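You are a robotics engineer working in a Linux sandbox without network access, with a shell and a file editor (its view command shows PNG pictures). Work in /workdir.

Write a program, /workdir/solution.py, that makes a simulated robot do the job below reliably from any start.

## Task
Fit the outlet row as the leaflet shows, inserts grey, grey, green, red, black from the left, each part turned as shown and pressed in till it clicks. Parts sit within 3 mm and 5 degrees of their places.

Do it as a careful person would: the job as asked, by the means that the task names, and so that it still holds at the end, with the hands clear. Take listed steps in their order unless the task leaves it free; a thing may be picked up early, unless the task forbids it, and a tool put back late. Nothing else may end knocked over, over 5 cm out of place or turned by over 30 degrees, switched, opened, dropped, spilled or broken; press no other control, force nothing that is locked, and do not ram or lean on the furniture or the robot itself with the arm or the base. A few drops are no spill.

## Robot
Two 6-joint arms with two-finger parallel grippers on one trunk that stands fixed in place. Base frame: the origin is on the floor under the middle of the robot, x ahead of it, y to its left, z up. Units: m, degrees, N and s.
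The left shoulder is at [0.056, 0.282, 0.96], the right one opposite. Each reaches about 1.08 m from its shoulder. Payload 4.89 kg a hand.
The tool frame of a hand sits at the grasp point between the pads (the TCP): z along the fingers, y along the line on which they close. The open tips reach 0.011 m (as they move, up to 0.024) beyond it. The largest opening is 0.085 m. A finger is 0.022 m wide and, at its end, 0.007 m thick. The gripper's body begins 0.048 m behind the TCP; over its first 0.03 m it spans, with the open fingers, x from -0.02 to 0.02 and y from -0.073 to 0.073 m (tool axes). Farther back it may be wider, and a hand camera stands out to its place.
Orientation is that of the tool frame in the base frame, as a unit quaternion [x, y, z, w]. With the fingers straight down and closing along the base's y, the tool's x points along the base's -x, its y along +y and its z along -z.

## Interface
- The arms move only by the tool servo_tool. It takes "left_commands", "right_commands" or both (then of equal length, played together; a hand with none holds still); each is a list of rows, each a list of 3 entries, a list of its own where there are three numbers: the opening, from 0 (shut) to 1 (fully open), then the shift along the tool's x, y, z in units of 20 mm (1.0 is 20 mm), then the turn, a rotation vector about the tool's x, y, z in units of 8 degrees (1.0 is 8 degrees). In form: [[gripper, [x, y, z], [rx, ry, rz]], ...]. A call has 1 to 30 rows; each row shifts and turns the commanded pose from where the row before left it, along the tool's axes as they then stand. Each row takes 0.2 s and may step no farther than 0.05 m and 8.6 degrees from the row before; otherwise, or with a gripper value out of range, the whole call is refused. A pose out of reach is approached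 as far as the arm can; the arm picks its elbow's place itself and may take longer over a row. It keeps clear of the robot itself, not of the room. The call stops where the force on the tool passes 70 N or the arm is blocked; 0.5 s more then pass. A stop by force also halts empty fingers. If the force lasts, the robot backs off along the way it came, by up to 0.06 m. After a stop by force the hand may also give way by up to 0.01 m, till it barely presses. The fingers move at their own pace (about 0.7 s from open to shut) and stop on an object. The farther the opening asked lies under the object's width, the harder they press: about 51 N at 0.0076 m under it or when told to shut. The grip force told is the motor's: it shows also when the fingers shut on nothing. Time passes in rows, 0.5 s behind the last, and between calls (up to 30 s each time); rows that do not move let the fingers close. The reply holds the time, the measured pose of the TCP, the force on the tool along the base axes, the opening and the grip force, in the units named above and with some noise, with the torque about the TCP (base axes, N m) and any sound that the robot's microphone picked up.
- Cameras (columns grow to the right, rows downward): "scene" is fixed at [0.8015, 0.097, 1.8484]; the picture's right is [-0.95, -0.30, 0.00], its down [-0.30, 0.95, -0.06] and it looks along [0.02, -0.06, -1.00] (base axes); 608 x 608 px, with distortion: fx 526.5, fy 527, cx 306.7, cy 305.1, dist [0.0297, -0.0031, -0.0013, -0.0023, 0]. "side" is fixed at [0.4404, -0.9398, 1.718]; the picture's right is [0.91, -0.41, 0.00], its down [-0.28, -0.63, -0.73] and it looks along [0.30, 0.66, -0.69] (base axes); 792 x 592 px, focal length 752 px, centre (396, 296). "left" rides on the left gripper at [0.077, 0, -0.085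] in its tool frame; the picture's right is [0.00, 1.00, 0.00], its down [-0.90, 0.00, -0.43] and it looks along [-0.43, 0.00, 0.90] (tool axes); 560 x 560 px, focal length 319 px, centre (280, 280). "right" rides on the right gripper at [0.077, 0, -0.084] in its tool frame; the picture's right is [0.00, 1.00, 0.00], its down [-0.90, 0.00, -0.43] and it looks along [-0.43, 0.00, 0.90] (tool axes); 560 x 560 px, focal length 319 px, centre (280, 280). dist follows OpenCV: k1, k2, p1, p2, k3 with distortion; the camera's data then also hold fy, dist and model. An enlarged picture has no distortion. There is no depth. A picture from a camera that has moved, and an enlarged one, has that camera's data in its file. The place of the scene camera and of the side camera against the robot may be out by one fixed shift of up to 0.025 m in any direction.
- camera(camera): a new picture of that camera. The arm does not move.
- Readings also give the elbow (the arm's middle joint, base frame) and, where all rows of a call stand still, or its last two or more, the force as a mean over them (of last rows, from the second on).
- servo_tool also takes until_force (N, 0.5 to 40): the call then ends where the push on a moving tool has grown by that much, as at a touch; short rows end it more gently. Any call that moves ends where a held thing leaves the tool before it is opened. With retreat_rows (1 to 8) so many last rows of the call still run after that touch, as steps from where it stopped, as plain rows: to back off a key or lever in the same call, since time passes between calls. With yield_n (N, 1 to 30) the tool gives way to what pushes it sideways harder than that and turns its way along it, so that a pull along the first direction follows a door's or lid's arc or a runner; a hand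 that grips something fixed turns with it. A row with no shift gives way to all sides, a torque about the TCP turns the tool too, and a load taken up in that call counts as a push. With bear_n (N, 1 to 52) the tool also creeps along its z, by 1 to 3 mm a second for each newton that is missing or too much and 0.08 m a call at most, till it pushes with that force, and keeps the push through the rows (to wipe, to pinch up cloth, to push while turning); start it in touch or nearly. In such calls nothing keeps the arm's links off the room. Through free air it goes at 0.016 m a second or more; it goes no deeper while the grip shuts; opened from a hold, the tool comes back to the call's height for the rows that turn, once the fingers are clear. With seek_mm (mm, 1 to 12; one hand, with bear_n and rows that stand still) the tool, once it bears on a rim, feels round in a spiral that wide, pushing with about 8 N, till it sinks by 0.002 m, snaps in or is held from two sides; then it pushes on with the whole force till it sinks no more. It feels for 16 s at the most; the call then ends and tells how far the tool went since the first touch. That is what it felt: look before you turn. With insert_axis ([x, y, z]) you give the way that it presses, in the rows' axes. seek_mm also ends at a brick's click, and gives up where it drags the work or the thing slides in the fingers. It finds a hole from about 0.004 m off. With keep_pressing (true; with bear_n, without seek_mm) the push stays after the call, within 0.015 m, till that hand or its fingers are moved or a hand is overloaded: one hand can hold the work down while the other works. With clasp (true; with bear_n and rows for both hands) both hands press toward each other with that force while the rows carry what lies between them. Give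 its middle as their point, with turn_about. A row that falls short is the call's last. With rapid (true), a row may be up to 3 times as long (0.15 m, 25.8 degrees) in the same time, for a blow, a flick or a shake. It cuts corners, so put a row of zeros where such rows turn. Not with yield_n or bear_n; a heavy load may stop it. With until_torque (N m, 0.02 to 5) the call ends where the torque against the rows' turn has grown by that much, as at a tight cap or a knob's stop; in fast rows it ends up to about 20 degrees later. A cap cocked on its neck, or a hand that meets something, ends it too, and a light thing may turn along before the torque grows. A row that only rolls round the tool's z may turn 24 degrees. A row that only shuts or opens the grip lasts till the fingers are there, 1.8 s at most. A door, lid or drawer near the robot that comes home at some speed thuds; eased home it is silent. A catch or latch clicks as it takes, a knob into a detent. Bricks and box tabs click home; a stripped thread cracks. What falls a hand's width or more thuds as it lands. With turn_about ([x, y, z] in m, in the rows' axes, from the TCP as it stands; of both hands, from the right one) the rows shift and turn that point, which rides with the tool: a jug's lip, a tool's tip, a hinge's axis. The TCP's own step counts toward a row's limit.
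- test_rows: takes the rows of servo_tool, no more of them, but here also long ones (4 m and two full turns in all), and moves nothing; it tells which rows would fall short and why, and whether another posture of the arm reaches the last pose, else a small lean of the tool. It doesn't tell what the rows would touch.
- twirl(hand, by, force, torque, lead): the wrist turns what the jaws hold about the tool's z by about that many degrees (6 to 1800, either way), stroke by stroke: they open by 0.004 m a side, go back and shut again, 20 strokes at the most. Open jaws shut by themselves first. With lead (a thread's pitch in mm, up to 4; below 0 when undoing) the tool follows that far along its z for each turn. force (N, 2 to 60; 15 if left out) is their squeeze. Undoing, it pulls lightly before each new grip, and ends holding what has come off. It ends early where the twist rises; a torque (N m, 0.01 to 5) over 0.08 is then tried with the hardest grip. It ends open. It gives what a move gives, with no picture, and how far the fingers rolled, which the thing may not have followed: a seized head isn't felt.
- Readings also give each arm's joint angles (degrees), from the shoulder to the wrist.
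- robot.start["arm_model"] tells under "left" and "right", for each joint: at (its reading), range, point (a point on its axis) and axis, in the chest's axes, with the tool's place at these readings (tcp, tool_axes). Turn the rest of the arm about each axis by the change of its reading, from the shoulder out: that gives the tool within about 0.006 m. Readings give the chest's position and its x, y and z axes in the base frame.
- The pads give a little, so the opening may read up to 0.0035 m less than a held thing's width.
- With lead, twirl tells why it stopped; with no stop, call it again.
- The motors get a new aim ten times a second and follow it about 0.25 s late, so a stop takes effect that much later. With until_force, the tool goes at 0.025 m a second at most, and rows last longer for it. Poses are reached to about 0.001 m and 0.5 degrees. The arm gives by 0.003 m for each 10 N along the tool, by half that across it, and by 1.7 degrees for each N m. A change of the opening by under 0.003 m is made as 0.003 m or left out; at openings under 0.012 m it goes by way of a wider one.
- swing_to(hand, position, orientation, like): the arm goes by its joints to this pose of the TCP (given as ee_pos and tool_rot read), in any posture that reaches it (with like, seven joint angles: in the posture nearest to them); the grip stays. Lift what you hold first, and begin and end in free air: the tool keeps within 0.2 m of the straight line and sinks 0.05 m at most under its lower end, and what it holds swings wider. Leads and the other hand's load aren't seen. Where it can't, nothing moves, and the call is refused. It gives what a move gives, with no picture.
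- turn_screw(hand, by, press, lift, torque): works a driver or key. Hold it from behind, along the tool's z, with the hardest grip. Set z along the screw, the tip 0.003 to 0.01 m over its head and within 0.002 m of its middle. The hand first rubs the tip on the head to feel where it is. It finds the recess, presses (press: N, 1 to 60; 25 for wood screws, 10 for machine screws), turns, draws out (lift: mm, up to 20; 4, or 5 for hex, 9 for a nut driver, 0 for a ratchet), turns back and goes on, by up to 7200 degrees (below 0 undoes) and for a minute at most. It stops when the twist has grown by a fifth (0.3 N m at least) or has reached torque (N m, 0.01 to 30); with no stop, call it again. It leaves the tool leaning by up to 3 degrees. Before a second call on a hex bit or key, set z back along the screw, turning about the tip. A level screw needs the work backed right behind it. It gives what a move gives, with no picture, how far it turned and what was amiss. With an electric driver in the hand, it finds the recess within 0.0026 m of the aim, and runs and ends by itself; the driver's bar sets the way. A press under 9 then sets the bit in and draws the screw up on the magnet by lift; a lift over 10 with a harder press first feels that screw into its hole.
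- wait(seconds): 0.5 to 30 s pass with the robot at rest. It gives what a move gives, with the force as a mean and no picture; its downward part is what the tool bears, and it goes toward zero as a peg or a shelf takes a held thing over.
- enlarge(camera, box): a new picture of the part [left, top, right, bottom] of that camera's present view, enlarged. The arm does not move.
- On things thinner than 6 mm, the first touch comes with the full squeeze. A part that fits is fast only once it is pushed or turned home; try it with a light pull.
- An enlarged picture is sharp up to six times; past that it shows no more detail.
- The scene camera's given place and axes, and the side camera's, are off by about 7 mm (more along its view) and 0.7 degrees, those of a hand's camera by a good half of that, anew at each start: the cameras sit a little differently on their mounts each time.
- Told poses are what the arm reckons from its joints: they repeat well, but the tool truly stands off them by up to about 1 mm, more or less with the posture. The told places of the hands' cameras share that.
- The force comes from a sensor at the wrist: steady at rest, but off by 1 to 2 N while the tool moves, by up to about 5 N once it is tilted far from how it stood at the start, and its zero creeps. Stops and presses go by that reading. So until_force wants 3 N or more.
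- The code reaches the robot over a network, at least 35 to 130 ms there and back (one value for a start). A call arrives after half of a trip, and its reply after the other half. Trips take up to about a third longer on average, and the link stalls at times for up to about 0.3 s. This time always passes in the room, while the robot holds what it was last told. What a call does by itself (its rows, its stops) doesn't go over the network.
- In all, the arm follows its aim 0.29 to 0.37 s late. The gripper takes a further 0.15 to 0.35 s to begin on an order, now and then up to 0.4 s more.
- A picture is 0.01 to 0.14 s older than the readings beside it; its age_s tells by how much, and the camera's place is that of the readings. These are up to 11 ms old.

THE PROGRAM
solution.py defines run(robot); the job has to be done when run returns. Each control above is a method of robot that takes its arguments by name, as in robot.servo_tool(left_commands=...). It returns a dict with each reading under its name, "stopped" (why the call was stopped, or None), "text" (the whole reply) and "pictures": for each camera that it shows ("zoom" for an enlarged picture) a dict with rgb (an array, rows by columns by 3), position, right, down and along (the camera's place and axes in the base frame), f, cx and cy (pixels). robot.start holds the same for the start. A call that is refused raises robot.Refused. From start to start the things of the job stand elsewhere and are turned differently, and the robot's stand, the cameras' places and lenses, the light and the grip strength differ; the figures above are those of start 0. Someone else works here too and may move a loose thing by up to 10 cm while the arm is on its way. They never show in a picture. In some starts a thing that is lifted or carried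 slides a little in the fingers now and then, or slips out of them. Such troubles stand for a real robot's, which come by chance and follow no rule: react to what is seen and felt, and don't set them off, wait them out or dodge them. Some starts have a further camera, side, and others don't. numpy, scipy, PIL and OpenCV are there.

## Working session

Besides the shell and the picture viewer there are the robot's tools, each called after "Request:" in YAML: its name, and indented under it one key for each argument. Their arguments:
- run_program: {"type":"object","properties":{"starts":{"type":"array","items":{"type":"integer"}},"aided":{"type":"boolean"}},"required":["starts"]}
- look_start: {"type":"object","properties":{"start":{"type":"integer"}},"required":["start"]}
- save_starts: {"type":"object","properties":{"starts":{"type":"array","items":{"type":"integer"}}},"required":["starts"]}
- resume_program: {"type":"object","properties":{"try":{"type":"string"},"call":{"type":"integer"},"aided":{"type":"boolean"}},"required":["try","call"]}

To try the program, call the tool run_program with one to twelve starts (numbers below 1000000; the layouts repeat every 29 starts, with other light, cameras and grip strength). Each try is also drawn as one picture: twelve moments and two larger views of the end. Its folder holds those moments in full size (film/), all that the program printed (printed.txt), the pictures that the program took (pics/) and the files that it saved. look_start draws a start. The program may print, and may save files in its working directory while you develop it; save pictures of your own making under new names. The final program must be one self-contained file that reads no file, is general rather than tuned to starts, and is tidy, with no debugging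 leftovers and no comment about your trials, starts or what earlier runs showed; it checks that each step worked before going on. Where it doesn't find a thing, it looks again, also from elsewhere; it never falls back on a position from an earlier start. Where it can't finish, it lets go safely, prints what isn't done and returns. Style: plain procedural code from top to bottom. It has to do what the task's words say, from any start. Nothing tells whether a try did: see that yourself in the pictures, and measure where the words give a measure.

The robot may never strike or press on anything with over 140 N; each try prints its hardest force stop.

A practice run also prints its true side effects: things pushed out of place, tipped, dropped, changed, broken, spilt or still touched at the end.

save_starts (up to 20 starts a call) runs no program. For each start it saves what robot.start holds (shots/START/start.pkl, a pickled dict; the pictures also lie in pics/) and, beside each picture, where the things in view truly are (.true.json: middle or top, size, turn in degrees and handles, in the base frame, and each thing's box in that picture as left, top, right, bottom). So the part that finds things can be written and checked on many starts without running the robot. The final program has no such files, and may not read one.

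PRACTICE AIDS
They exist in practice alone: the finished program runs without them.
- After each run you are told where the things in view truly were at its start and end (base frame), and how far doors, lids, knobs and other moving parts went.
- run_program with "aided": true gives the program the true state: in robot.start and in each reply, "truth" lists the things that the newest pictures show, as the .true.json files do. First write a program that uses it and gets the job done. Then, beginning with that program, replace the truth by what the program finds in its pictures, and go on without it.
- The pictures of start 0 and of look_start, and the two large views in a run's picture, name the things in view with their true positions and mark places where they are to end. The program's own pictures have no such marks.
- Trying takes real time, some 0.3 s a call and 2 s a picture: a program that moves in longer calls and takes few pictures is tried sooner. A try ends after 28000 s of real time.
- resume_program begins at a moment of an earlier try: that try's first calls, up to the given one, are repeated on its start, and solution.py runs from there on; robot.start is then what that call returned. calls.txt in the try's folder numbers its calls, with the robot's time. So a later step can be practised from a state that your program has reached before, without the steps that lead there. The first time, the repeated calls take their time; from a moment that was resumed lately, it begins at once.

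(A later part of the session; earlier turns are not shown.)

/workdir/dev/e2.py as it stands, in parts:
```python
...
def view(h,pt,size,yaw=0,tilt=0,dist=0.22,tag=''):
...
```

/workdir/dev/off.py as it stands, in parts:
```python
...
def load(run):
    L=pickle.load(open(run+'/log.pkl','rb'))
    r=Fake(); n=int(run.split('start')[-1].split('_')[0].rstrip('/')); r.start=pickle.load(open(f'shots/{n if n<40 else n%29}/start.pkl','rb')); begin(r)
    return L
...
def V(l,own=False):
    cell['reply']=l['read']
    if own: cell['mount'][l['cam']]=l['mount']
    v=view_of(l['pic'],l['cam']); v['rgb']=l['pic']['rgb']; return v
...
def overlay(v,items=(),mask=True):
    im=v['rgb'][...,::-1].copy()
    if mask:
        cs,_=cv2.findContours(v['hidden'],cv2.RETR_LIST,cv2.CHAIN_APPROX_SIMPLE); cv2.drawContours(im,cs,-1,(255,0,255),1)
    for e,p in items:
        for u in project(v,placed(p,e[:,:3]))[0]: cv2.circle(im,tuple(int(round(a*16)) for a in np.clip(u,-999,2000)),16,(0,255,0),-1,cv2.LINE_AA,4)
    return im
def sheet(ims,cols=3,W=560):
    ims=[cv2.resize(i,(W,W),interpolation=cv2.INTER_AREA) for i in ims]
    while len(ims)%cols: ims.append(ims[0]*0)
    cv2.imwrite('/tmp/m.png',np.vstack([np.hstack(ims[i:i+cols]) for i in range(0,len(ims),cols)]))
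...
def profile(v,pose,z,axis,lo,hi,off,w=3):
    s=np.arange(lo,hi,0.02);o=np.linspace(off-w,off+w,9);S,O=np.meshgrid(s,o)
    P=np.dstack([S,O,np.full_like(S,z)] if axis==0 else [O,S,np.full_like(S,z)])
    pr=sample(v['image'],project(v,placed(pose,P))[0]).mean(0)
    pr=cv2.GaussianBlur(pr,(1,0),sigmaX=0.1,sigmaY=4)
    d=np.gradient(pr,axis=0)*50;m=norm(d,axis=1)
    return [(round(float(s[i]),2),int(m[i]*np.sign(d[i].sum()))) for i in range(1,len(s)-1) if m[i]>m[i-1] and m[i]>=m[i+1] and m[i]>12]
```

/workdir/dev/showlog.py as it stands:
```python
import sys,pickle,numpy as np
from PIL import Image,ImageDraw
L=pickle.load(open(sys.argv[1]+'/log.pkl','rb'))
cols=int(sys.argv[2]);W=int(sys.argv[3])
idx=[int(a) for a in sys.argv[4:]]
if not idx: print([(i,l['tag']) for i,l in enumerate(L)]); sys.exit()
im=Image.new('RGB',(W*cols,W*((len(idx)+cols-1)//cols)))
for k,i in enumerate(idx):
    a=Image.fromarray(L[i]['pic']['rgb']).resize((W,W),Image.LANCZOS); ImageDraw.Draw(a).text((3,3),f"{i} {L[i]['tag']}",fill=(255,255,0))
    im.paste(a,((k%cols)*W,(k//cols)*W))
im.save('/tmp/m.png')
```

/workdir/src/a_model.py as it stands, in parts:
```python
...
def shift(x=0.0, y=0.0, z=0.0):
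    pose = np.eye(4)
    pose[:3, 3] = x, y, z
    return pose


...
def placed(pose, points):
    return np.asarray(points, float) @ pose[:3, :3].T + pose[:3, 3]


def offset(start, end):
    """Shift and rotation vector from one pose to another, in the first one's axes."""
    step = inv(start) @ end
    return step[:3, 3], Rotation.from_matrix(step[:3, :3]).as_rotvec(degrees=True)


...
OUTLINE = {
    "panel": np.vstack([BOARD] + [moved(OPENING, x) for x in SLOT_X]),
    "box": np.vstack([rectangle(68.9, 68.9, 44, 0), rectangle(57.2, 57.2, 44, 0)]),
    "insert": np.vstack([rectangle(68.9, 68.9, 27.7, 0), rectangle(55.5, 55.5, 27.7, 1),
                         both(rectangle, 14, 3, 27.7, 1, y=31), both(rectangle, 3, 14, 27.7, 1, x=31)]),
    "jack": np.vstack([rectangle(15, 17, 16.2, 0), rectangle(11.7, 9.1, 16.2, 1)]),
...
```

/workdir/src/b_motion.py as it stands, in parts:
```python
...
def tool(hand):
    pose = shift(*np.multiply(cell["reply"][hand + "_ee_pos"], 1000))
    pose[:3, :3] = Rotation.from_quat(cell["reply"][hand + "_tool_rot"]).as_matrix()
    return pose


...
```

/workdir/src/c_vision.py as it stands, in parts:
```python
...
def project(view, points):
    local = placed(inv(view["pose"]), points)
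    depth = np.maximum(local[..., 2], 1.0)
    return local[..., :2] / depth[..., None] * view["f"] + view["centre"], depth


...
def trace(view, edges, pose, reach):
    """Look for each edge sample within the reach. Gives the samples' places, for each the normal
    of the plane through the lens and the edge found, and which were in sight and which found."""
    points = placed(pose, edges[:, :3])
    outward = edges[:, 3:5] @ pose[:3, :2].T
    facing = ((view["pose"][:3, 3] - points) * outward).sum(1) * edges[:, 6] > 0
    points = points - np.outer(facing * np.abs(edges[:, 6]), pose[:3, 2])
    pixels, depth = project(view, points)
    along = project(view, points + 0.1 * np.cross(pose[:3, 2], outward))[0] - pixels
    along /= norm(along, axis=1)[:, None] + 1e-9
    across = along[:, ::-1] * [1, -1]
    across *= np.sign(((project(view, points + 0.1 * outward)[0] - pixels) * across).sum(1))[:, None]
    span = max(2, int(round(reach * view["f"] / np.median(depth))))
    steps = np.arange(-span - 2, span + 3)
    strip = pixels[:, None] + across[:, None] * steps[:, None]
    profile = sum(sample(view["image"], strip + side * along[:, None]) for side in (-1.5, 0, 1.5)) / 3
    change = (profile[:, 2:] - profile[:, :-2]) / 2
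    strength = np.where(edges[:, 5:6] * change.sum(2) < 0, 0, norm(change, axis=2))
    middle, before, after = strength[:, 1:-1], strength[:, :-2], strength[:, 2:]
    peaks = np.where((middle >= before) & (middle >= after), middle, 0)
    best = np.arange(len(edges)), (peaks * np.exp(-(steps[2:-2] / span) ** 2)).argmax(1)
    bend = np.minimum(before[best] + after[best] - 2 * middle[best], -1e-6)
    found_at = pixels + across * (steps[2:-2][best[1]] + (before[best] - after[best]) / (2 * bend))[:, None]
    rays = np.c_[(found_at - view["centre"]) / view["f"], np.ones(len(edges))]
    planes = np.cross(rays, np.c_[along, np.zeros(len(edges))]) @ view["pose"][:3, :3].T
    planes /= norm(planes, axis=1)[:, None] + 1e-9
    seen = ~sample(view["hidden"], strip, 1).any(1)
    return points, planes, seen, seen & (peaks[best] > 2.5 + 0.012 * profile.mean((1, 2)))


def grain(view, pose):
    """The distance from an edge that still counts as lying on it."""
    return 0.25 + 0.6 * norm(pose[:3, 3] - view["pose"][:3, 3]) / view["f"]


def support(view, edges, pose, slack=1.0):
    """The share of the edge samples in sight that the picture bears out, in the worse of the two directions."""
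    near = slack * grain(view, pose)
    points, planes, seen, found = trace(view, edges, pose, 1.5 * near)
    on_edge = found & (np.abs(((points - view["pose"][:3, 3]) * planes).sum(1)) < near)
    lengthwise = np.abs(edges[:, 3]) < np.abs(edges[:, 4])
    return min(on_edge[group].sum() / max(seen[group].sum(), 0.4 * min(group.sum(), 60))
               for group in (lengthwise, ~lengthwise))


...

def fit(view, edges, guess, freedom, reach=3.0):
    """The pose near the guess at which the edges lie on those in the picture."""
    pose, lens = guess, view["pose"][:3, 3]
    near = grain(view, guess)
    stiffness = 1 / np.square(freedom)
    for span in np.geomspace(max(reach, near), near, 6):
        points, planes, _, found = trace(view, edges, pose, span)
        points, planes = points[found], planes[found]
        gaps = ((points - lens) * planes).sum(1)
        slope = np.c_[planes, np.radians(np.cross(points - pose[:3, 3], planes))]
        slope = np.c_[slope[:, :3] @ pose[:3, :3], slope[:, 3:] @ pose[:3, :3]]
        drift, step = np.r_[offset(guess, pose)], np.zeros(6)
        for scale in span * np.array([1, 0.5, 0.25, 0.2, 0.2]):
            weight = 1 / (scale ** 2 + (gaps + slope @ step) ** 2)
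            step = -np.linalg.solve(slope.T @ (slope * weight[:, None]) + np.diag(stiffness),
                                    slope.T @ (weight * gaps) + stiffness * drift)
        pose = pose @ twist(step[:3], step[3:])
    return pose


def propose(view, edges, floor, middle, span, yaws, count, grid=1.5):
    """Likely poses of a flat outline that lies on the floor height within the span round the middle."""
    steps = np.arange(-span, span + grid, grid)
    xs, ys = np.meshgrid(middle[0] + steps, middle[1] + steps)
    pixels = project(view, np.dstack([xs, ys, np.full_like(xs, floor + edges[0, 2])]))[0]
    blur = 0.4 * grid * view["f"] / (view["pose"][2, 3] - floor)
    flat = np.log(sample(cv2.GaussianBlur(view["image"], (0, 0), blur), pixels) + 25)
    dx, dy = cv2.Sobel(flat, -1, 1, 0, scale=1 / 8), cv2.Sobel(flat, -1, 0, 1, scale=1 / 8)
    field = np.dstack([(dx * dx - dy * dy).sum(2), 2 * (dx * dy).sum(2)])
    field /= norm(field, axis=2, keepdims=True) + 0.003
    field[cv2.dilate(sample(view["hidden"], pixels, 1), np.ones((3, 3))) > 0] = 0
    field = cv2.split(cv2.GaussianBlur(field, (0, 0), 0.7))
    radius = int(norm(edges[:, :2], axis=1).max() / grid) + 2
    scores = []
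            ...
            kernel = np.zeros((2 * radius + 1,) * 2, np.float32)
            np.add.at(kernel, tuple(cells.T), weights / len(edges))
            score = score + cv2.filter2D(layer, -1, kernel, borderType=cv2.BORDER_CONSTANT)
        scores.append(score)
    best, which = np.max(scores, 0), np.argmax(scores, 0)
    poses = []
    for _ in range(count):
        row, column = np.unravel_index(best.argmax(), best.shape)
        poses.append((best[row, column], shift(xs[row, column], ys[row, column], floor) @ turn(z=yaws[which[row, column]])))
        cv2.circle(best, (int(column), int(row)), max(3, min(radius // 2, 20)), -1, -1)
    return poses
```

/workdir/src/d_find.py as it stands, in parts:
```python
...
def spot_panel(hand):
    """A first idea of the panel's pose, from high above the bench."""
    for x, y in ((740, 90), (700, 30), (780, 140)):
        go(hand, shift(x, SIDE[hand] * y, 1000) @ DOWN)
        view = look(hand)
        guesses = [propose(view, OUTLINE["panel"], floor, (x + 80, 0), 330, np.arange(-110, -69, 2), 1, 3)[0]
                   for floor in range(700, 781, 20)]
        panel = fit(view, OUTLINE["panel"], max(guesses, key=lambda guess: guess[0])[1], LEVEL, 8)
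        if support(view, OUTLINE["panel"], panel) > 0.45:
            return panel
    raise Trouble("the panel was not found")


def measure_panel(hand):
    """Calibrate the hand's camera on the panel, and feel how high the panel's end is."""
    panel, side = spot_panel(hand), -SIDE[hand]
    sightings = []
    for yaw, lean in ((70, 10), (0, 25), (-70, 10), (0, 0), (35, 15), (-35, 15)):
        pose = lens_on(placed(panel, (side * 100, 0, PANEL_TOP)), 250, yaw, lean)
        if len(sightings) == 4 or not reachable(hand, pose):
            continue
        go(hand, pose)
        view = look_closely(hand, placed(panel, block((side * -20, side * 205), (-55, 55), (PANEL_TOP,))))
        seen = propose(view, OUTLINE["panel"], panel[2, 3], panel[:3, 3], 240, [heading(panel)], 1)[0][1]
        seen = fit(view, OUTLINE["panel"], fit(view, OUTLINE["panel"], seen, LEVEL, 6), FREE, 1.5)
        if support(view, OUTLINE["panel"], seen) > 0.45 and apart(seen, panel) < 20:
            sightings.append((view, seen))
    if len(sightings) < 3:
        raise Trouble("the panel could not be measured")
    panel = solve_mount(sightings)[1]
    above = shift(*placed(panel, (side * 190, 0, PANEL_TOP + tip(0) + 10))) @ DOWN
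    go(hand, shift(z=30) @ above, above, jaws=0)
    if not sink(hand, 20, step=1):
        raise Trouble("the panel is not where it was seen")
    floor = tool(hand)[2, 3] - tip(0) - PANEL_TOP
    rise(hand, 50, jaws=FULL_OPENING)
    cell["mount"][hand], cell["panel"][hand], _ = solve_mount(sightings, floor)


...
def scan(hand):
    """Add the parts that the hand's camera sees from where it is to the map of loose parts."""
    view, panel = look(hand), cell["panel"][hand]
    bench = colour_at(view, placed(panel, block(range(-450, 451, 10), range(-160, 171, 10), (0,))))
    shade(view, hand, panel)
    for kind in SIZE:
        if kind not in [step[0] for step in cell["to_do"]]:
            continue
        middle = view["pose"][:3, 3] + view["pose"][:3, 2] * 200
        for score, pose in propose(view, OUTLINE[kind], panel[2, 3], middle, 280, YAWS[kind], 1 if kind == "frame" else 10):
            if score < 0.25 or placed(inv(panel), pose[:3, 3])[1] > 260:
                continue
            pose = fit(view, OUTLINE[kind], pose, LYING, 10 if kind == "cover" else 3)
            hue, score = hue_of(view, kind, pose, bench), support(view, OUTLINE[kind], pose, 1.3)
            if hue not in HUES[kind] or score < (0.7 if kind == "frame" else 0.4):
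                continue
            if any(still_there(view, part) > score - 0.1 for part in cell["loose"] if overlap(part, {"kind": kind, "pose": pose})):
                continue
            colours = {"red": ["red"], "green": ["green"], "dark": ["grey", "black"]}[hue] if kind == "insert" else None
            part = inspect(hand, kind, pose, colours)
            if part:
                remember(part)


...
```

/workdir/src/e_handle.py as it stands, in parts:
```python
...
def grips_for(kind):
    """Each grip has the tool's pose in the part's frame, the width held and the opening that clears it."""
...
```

View /tmp/m.png

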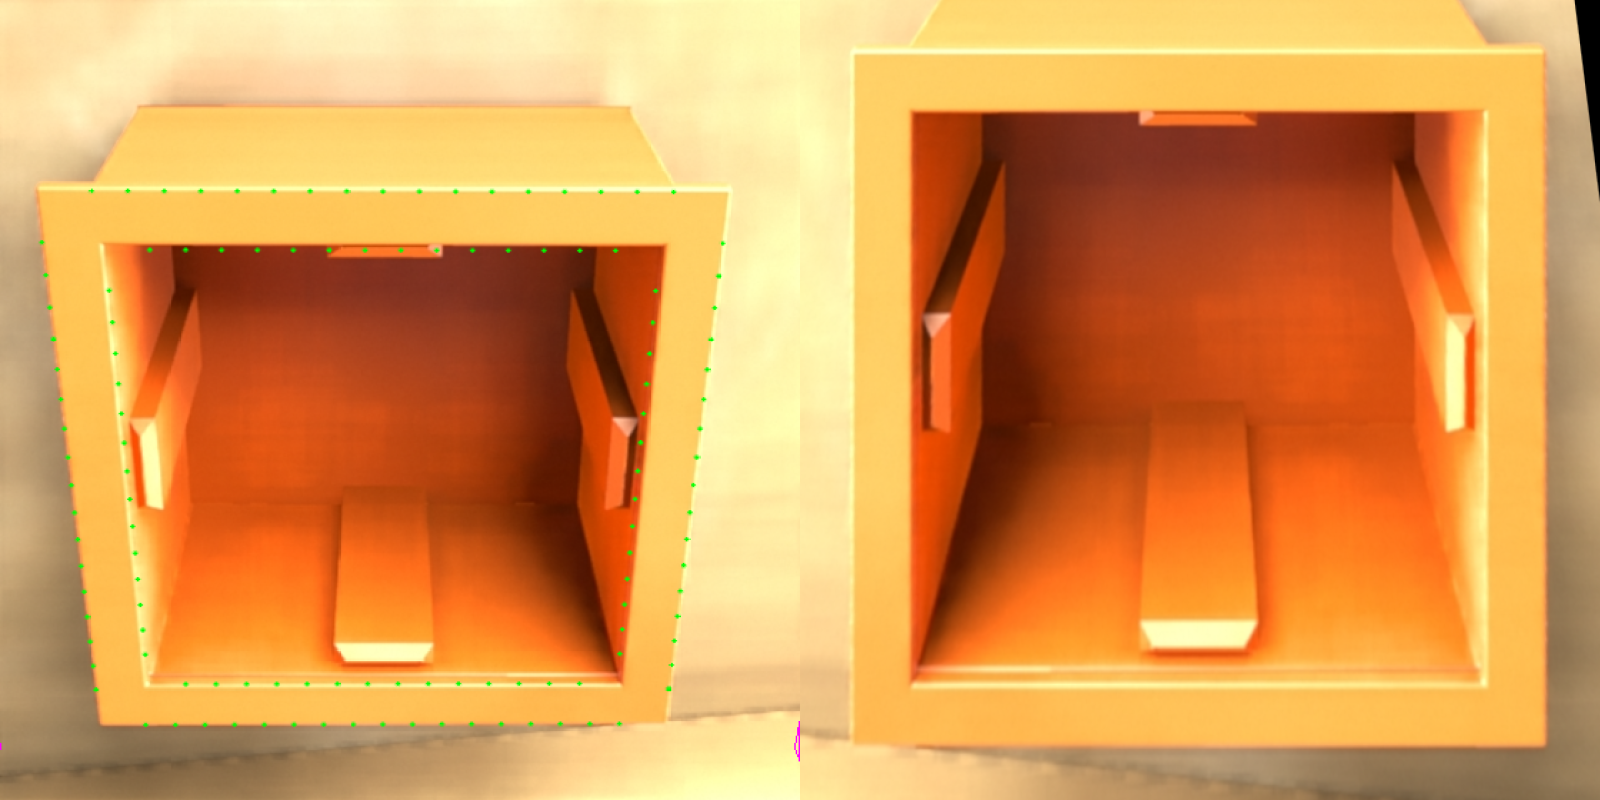

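```bash
cd /workdir && python dev/showlog.py runs/029_start53 4 400 36 37 38 39 40 59 60 81 82 102 103
```

```text
(no output)
```

View /tmp/m.png

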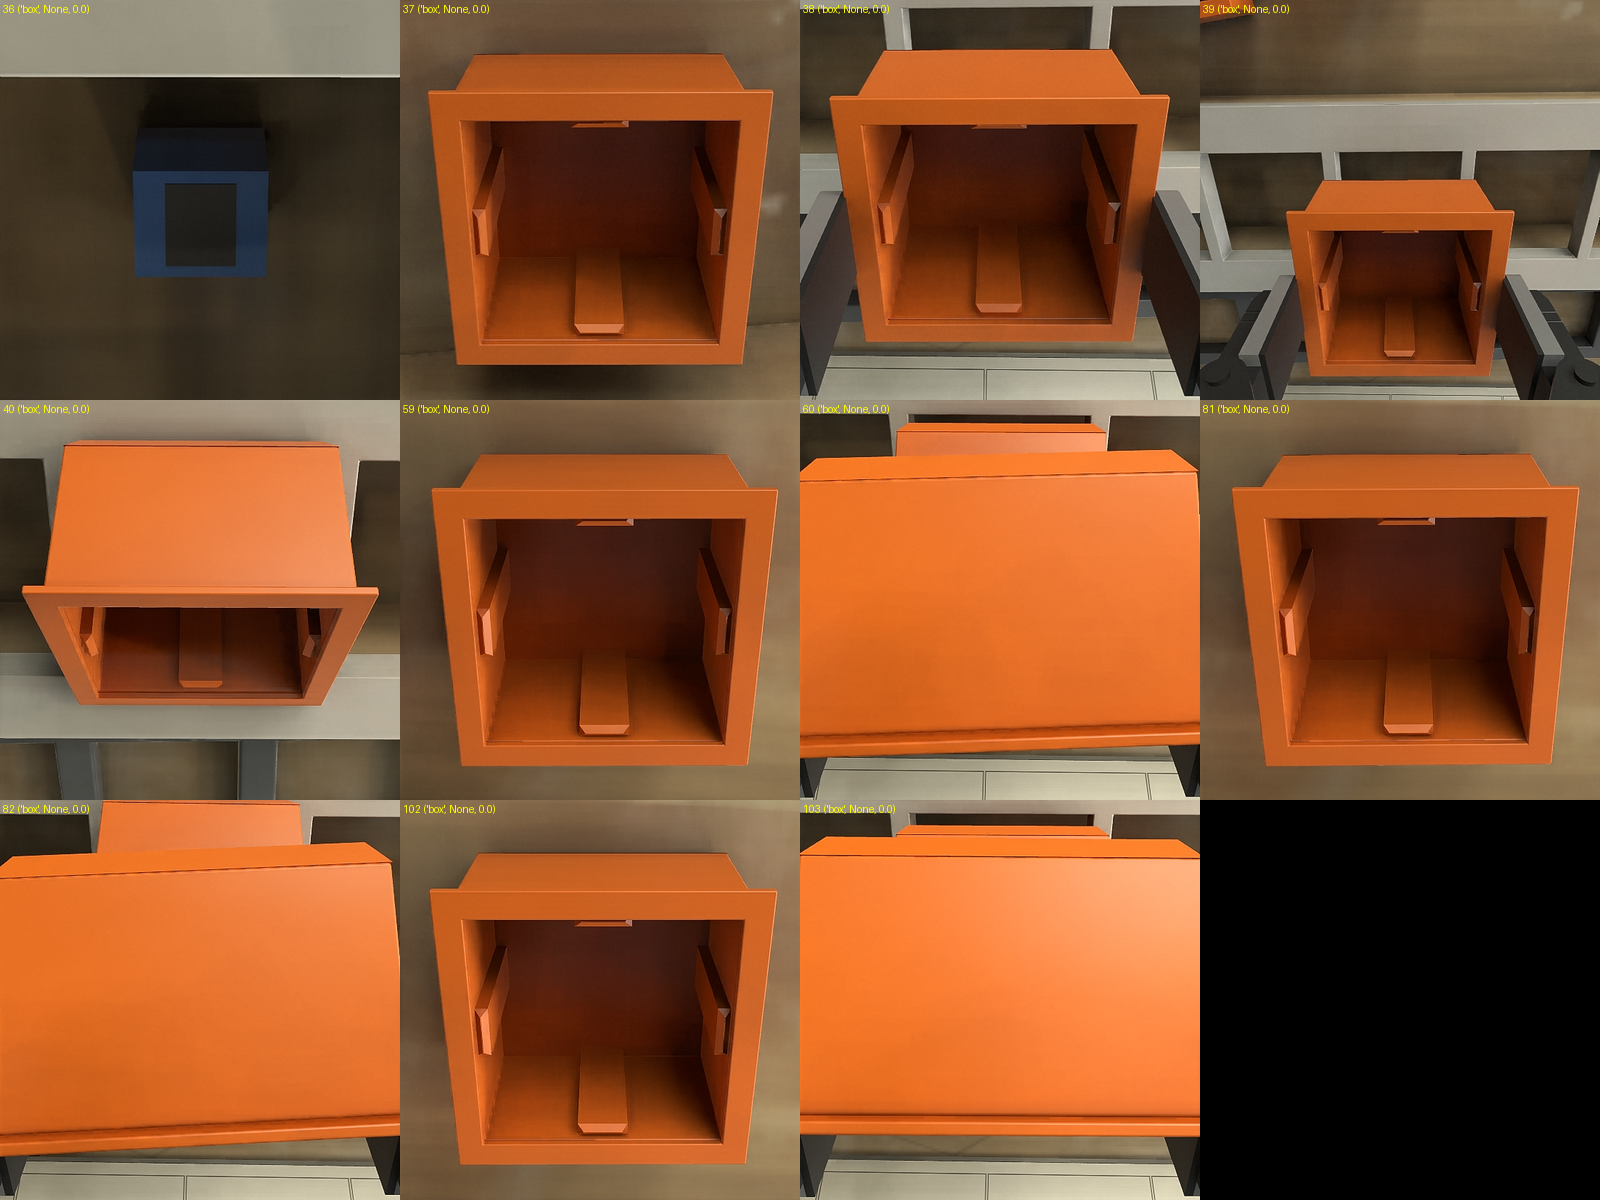

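```bash
cd /workdir && sed -n 84,100p runs/029_start53/calls.txt | cut -c1-420; cat > /tmp/a.py <<'E'
exec(open('dev/off.py').read())
L=load('runs/029_start53')
l=L[38]; v=V(l,True); hand='left'
g=[g for g in grips_for('box')][0]
guess=tool(hand)@inv(g['pose'])
e=OUTLINE['box']
ims=[]
for fr in ((10,10,10,5,0.01,10),(10,10,10,0.01,5,10),(10,10,10,30,30,10)):
  for reach in (2.5,7):
    p=fit(v,e,guess,fr,reach); p=fit(v,e,p,fr,1.5)
    print(fr,reach,np.round(np.r_[offset(guess,p)],2),support(v,e,p), np.round((inv(tool(hand))@p)[:3,3],1))
ims.append(overlay(v,[(e,p)]))
v2=V(L[39],True)
for fr in ((10,10,10,30,30,10),):
    p2=fit(v2,e,p,fr,2.5); print(np.round(np.r_[offset(guess,p2)],2),support(v2,e,p2))
ims.append(overlay(v2,[(e,p2)]))
sheet(ims,2,800)
E
python /tmp/a.py
```

```text
84 131.5 s servo_tool
85 134.5 s servo_tool
86 136.9 s servo_tool
87 138.6 s servo_tool
88 140.4 s servo_tool
89 140.4 s enlarge
90 140.6 s enlarge
91 141.9 s servo_tool
92 143.1 s servo_tool
93 144.8 s servo_tool
94 157.3 s servo_tool
95 159.0 s servo_tool
96 160.3 s servo_tool
97 162.2 s servo_tool
98 163.5 s servo_tool
99 166.7 s servo_tool
100 168.0 s servo_tool
(10, 10, 10, 5, 0.01, 10) 2.5 [ 5.16  0.19 -4.21  0.54 -0.01  0.25] 0.7580645161290323 [-5.2  0.2 54.3]
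(10, 10, 10, 5, 0.01, 10) 7 [-4.42 -3.04  3.82 -0.37  0.   -0.28] 0.7096774193548387 [ 4.4 -3.  46.3]
(10, 10, 10, 0.01, 5, 10) 2.5 [ 5.87 -0.06 -4.6   0.   -0.59 -0.01] 0.7580645161290323 [-5.9 -0.1 54.7]
(10, 10, 10, 0.01, 5, 10) 7 [-4.73 -2.84  4.01 -0.    0.21 -0.06] 0.7258064516129032 [ 4.7 -2.8 46.1]
(10, 10, 10, 30, 30, 10) 2.5 [ 5.86  0.27 -4.59  0.55 -0.59  0.08] 0.7580645161290323 [-5.9  0.3 54.7]
(10, 10, 10, 30, 30, 10) 7 [-4.52 -3.    3.87 -0.3   0.07 -0.24] 0.7096774193548387 [ 4.5 -3.  46.2]
[-4.81 -2.53  3.97  0.22  0.45 -0.13] 0.7272727272727273
```

View /tmp/m.png

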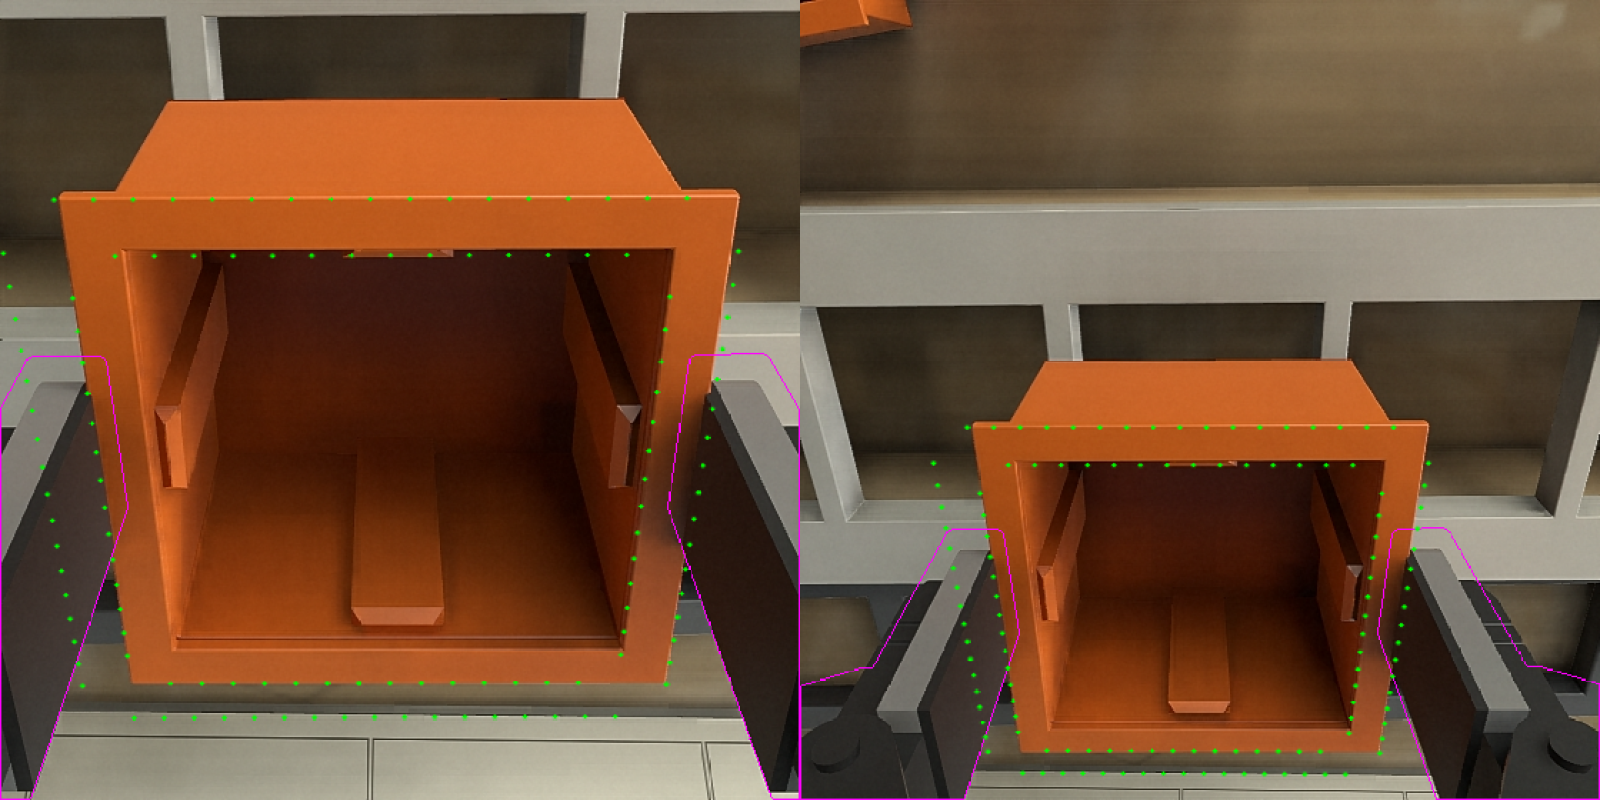

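```bash
cd /workdir && cat > /tmp/a.py <<'E'
exec(open('dev/off.py').read())
L=load('runs/029_start53')
l=L[38]; v=V(l,True); hand='left'
g=[g for g in grips_for('box')][0]
guess=tool(hand)@inv(g['pose'])
e=OUTLINE['box']
R=[]
for dx in (-6,-3,0,3,6):
  for dz in (2,0,-2,-4,-6,-8):
    p=fit(v,e,guess@shift(dx,0,dz),(10,0.5,10,1,5,3),2)
    R.append((support(v,e,p),np.round(np.r_[offset(guess,p)],2),p))
R.sort(key=lambda r:-r[0])
for r in R[:14]: print(round(r[0],2),r[1])
p=fit(v,e,guess,(10,10,10,30,30,10),2.5)
sheet([overlay(v,[(e,R[0][2])]),overlay(v,[(e,p)])],2,800)
E
python /tmp/a.py
```

```text
1.0 [ 0.04 -0.08 -4.67 -0.02 -0.5   0.03]
1.0 [ 0.04 -0.08 -4.67 -0.02 -0.5   0.03]
1.0 [ 0.04 -0.09 -4.67 -0.02 -0.5   0.03]
1.0 [ 0.04 -0.08 -4.67 -0.02 -0.5   0.03]
1.0 [ 0.04 -0.09 -4.67 -0.02 -0.5   0.03]
1.0 [ 0.04 -0.09 -4.67 -0.02 -0.5   0.03]
1.0 [ 0.04 -0.09 -4.67 -0.02 -0.5   0.03]
1.0 [ 0.04 -0.09 -4.67 -0.03 -0.5   0.03]
0.76 [ 5.87  0.24 -4.59  0.51 -0.59  0.07]
0.76 [ 5.87  0.24 -4.59  0.5  -0.59  0.07]
0.76 [ 5.87  0.24 -4.59  0.51 -0.59  0.07]
0.76 [ 5.87  0.24 -4.59  0.5  -0.59  0.07]
0.76 [ 5.87  0.24 -4.59  0.5  -0.59  0.07]
0.64 [ 8.95  1.03 -3.46  1.36 -3.97  0.73]
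```

View /tmp/m.png

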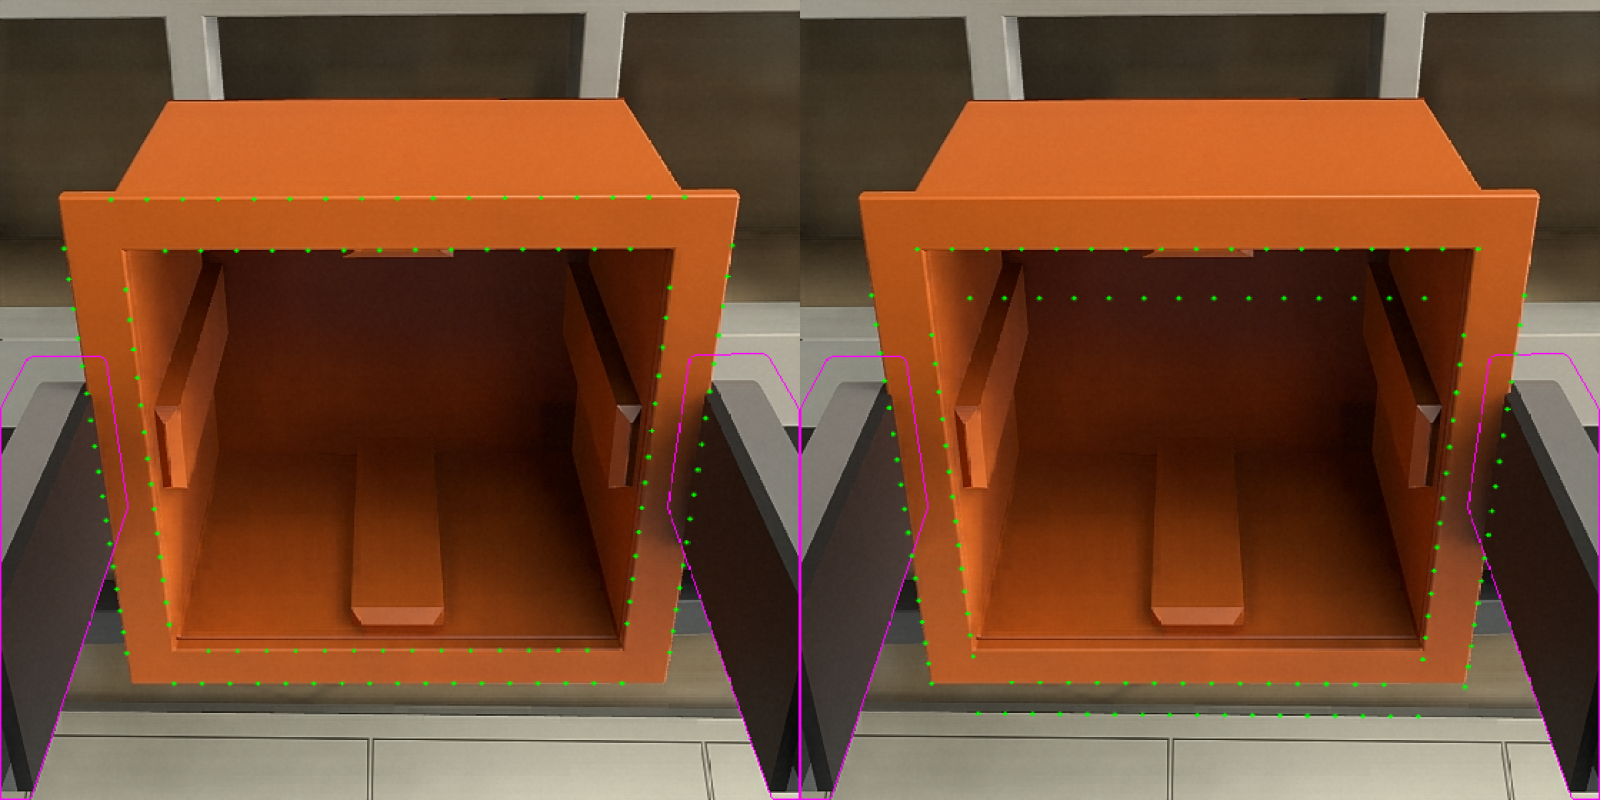

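```bash
cd /workdir && cp -r src /tmp/src_029 && python - <<'E'
import re
def sub(f,a,b,n=1):
    s=open(f).read(); assert s.count(a)>=1,(f,a); 
    if n==1: assert s.count(a)==1,(f,a,s.count(a))
    open(f,'w').write(s.replace(a,b))
c='src/c_vision.py'
sub(c,'''    """Look for each edge sample within the reach. Gives the samples' places, for each the normal
    of the plane through the lens and the edge found, and which were in sight and which found."""''',
'''    """Look for each edge sample within the reach. Gives the samples' places, for each the normal of the plane
    through the lens and the edge found and its gap from that plane, and which were in sight and which found."""''')
sub(c,'''    return points, planes, seen, seen & (peaks[best] > 2.5 + 0.012 * profile.mean((1, 2)))''',
'''    gaps = ((points - view["pose"][:3, 3]) * planes).sum(1)
    return points, planes, gaps, seen, seen & (peaks[best] > 2.5 + 0.012 * profile.mean((1, 2)))''')
sub(c,'''    points, planes, seen, found = trace(view, edges, pose, 1.5 * near)
    on_edge = found & (np.abs(((points - view["pose"][:3, 3]) * planes).sum(1)) < near)''',
'''    gaps, seen, found = trace(view, edges, pose, 1.5 * near)[2:]
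    on_edge = found & (np.abs(gaps) < near)''')
sub(c,'''def fit(view, edges, guess, freedom, reach=3.0):
    """The pose near the guess at which the edges lie on those in the picture."""
    pose, lens = guess, view["pose"][:3, 3]
    near = grain(view, guess)''','''def fit(view, edges, guess, freedom, reach=3.0, more_views=()):
    """The pose near the guess at which the edges lie on those in the picture."""
    pose, near = guess, grain(view, guess)''')
sub(c,'''        points, planes, _, found = trace(view, edges, pose, span)
        points, planes = points[found], planes[found]
        gaps = ((points - lens) * planes).sum(1)''','''        traces = [trace(one, edges, pose, span) for one in (view, *more_views)]
        points, planes, gaps, _, found = map(np.concatenate, zip(*traces))
        points, planes, gaps = points[found], planes[found], gaps[found]''')
sub(c,'''def propose(view, edges, floor, middle, span, yaws, count, grid=1.5):
    """Likely poses of a flat outline that lies on the floor height within the span round the middle."""
    steps = np.arange(-span, span + grid, grid)
    xs, ys = np.meshgrid(middle[0] + steps, middle[1] + steps)
    pixels = project(view, np.dstack([xs, ys, np.full_like(xs, floor + edges[0, 2])]))[0]
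    blur = 0.4 * grid * view["f"] / (view["pose"][2, 3] - floor)''','''def propose(view, edges, floor, span, yaws, count, grid=1.5):
    """Scores and likely poses of a flat outline whose part lies on the floor, within the span round its origin."""
    steps = np.arange(-span, span + grid, grid)
    xs, ys = np.meshgrid(steps, steps)
    pixels = project(view, placed(floor, np.dstack([xs, ys, np.full_like(xs, edges[0, 2])])))[0]
    blur = 0.4 * grid * view["f"] / (view["pose"][2, 3] - floor[2, 3])''')
sub(c,'''shift(xs[row, column], ys[row, column], floor) @ turn''','''floor @ shift(steps[column], steps[row]) @ turn''')
d='src/d_find.py'
sub(d,'''propose(view, OUTLINE["panel"], floor, (x + 80, 0), 330,''','''propose(view, OUTLINE["panel"], shift(x + 80, 0, floor), 330,''')
sub(d,'''propose(view, OUTLINE["panel"], panel[2, 3], panel[:3, 3], 240,''','''propose(view, OUTLINE["panel"], shift(*panel[:3, 3]), 240,''')
sub(d,'''        middle = view["pose"][:3, 3] + view["pose"][:3, 2] * 200
        for score, pose in propose(view, OUTLINE[kind], panel[2, 3], middle, 280,''','''        floor = shift(*view["pose"][:2, 3] + view["pose"][:2, 2] * 200, panel[2, 3])
        for score, pose in propose(view, OUTLINE[kind], floor, 280,''')
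E
sed -n 1,12p runs/029_start39/printed.txt; python - <<'E'
import json
t=json.load(open('/workdir/shots/1/pics/000_scene.true.json'))['things']
for x in t[:3]+t[-2:]: print(x)
E
for s in 31 49; do grep -B4 -E "SLID \[[^ ]+ [^ ]+ -[3-9]" runs/029_start$s/dbg.txt | grep -E "SNAP|SLID" | cut -c1-120; done
```

```text
18 fitted
{'name': 'flush box', 'centre': [0.925, 0.272, 0.762], 'size': [0.069, 0.069, 0.044], 'yaw': -86.0, 'tilt': 0, 'foot_top_z': [0.74, 0.784], 'box': [157, 309, 211, 363]}
{'name': 'flush box', 'centre': [0.678, 0.101, 0.762], 'size': [0.069, 0.069, 0.044], 'yaw': -95.0, 'tilt': 0, 'foot_top_z': [0.74, 0.784], 'box': [315, 352, 368, 406]}
{'name': 'flush box', 'centre': [0.701, 0.003, 0.762], 'size': [0.069, 0.069, 0.044], 'yaw': -97.0, 'tilt': 0, 'foot_top_z': [0.74, 0.784], 'box': [348, 311, 400, 363]}
{'name': 'power cover', 'centre': [0.82, -0.248, 0.747], 'size': [0.055, 0.055, 0.014], 'yaw': -14.0, 'tilt': 0, 'foot_top_z': [0.74, 0.753], 'box': [406, 205, 443, 237]}
{'name': 'charger cover', 'centre': [0.722, -0.282, 0.747], 'size': [0.055, 0.055, 0.014], 'yaw': -87.0, 'tilt': 0, 'foot_top_z': [0.74, 0.753], 'box': [450, 228, 490, 265]}
SNAP 209 ('insert', 'grey', -71.0)
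  held [-2.03 -0.19 0.29] 0.24 SLID [-0.3 -0.4 -5.6 -0.4 -0.0 0.2] 0.73
SNAP 255 ('insert', 'red', 71.0)
  held [0.30 -1.59 -0.95] 0.34 SLID [-0.4 0.0 -3.3 -0.2 -0.0 0.2] 0.8
SNAP 230 ('insert', 'green', 0.0)
  held [-0.05 -2.22 0.01] 0.12 SLID [0.4 -0.5 -4.4 -0.5 0.0 -0.2] 0.83
```

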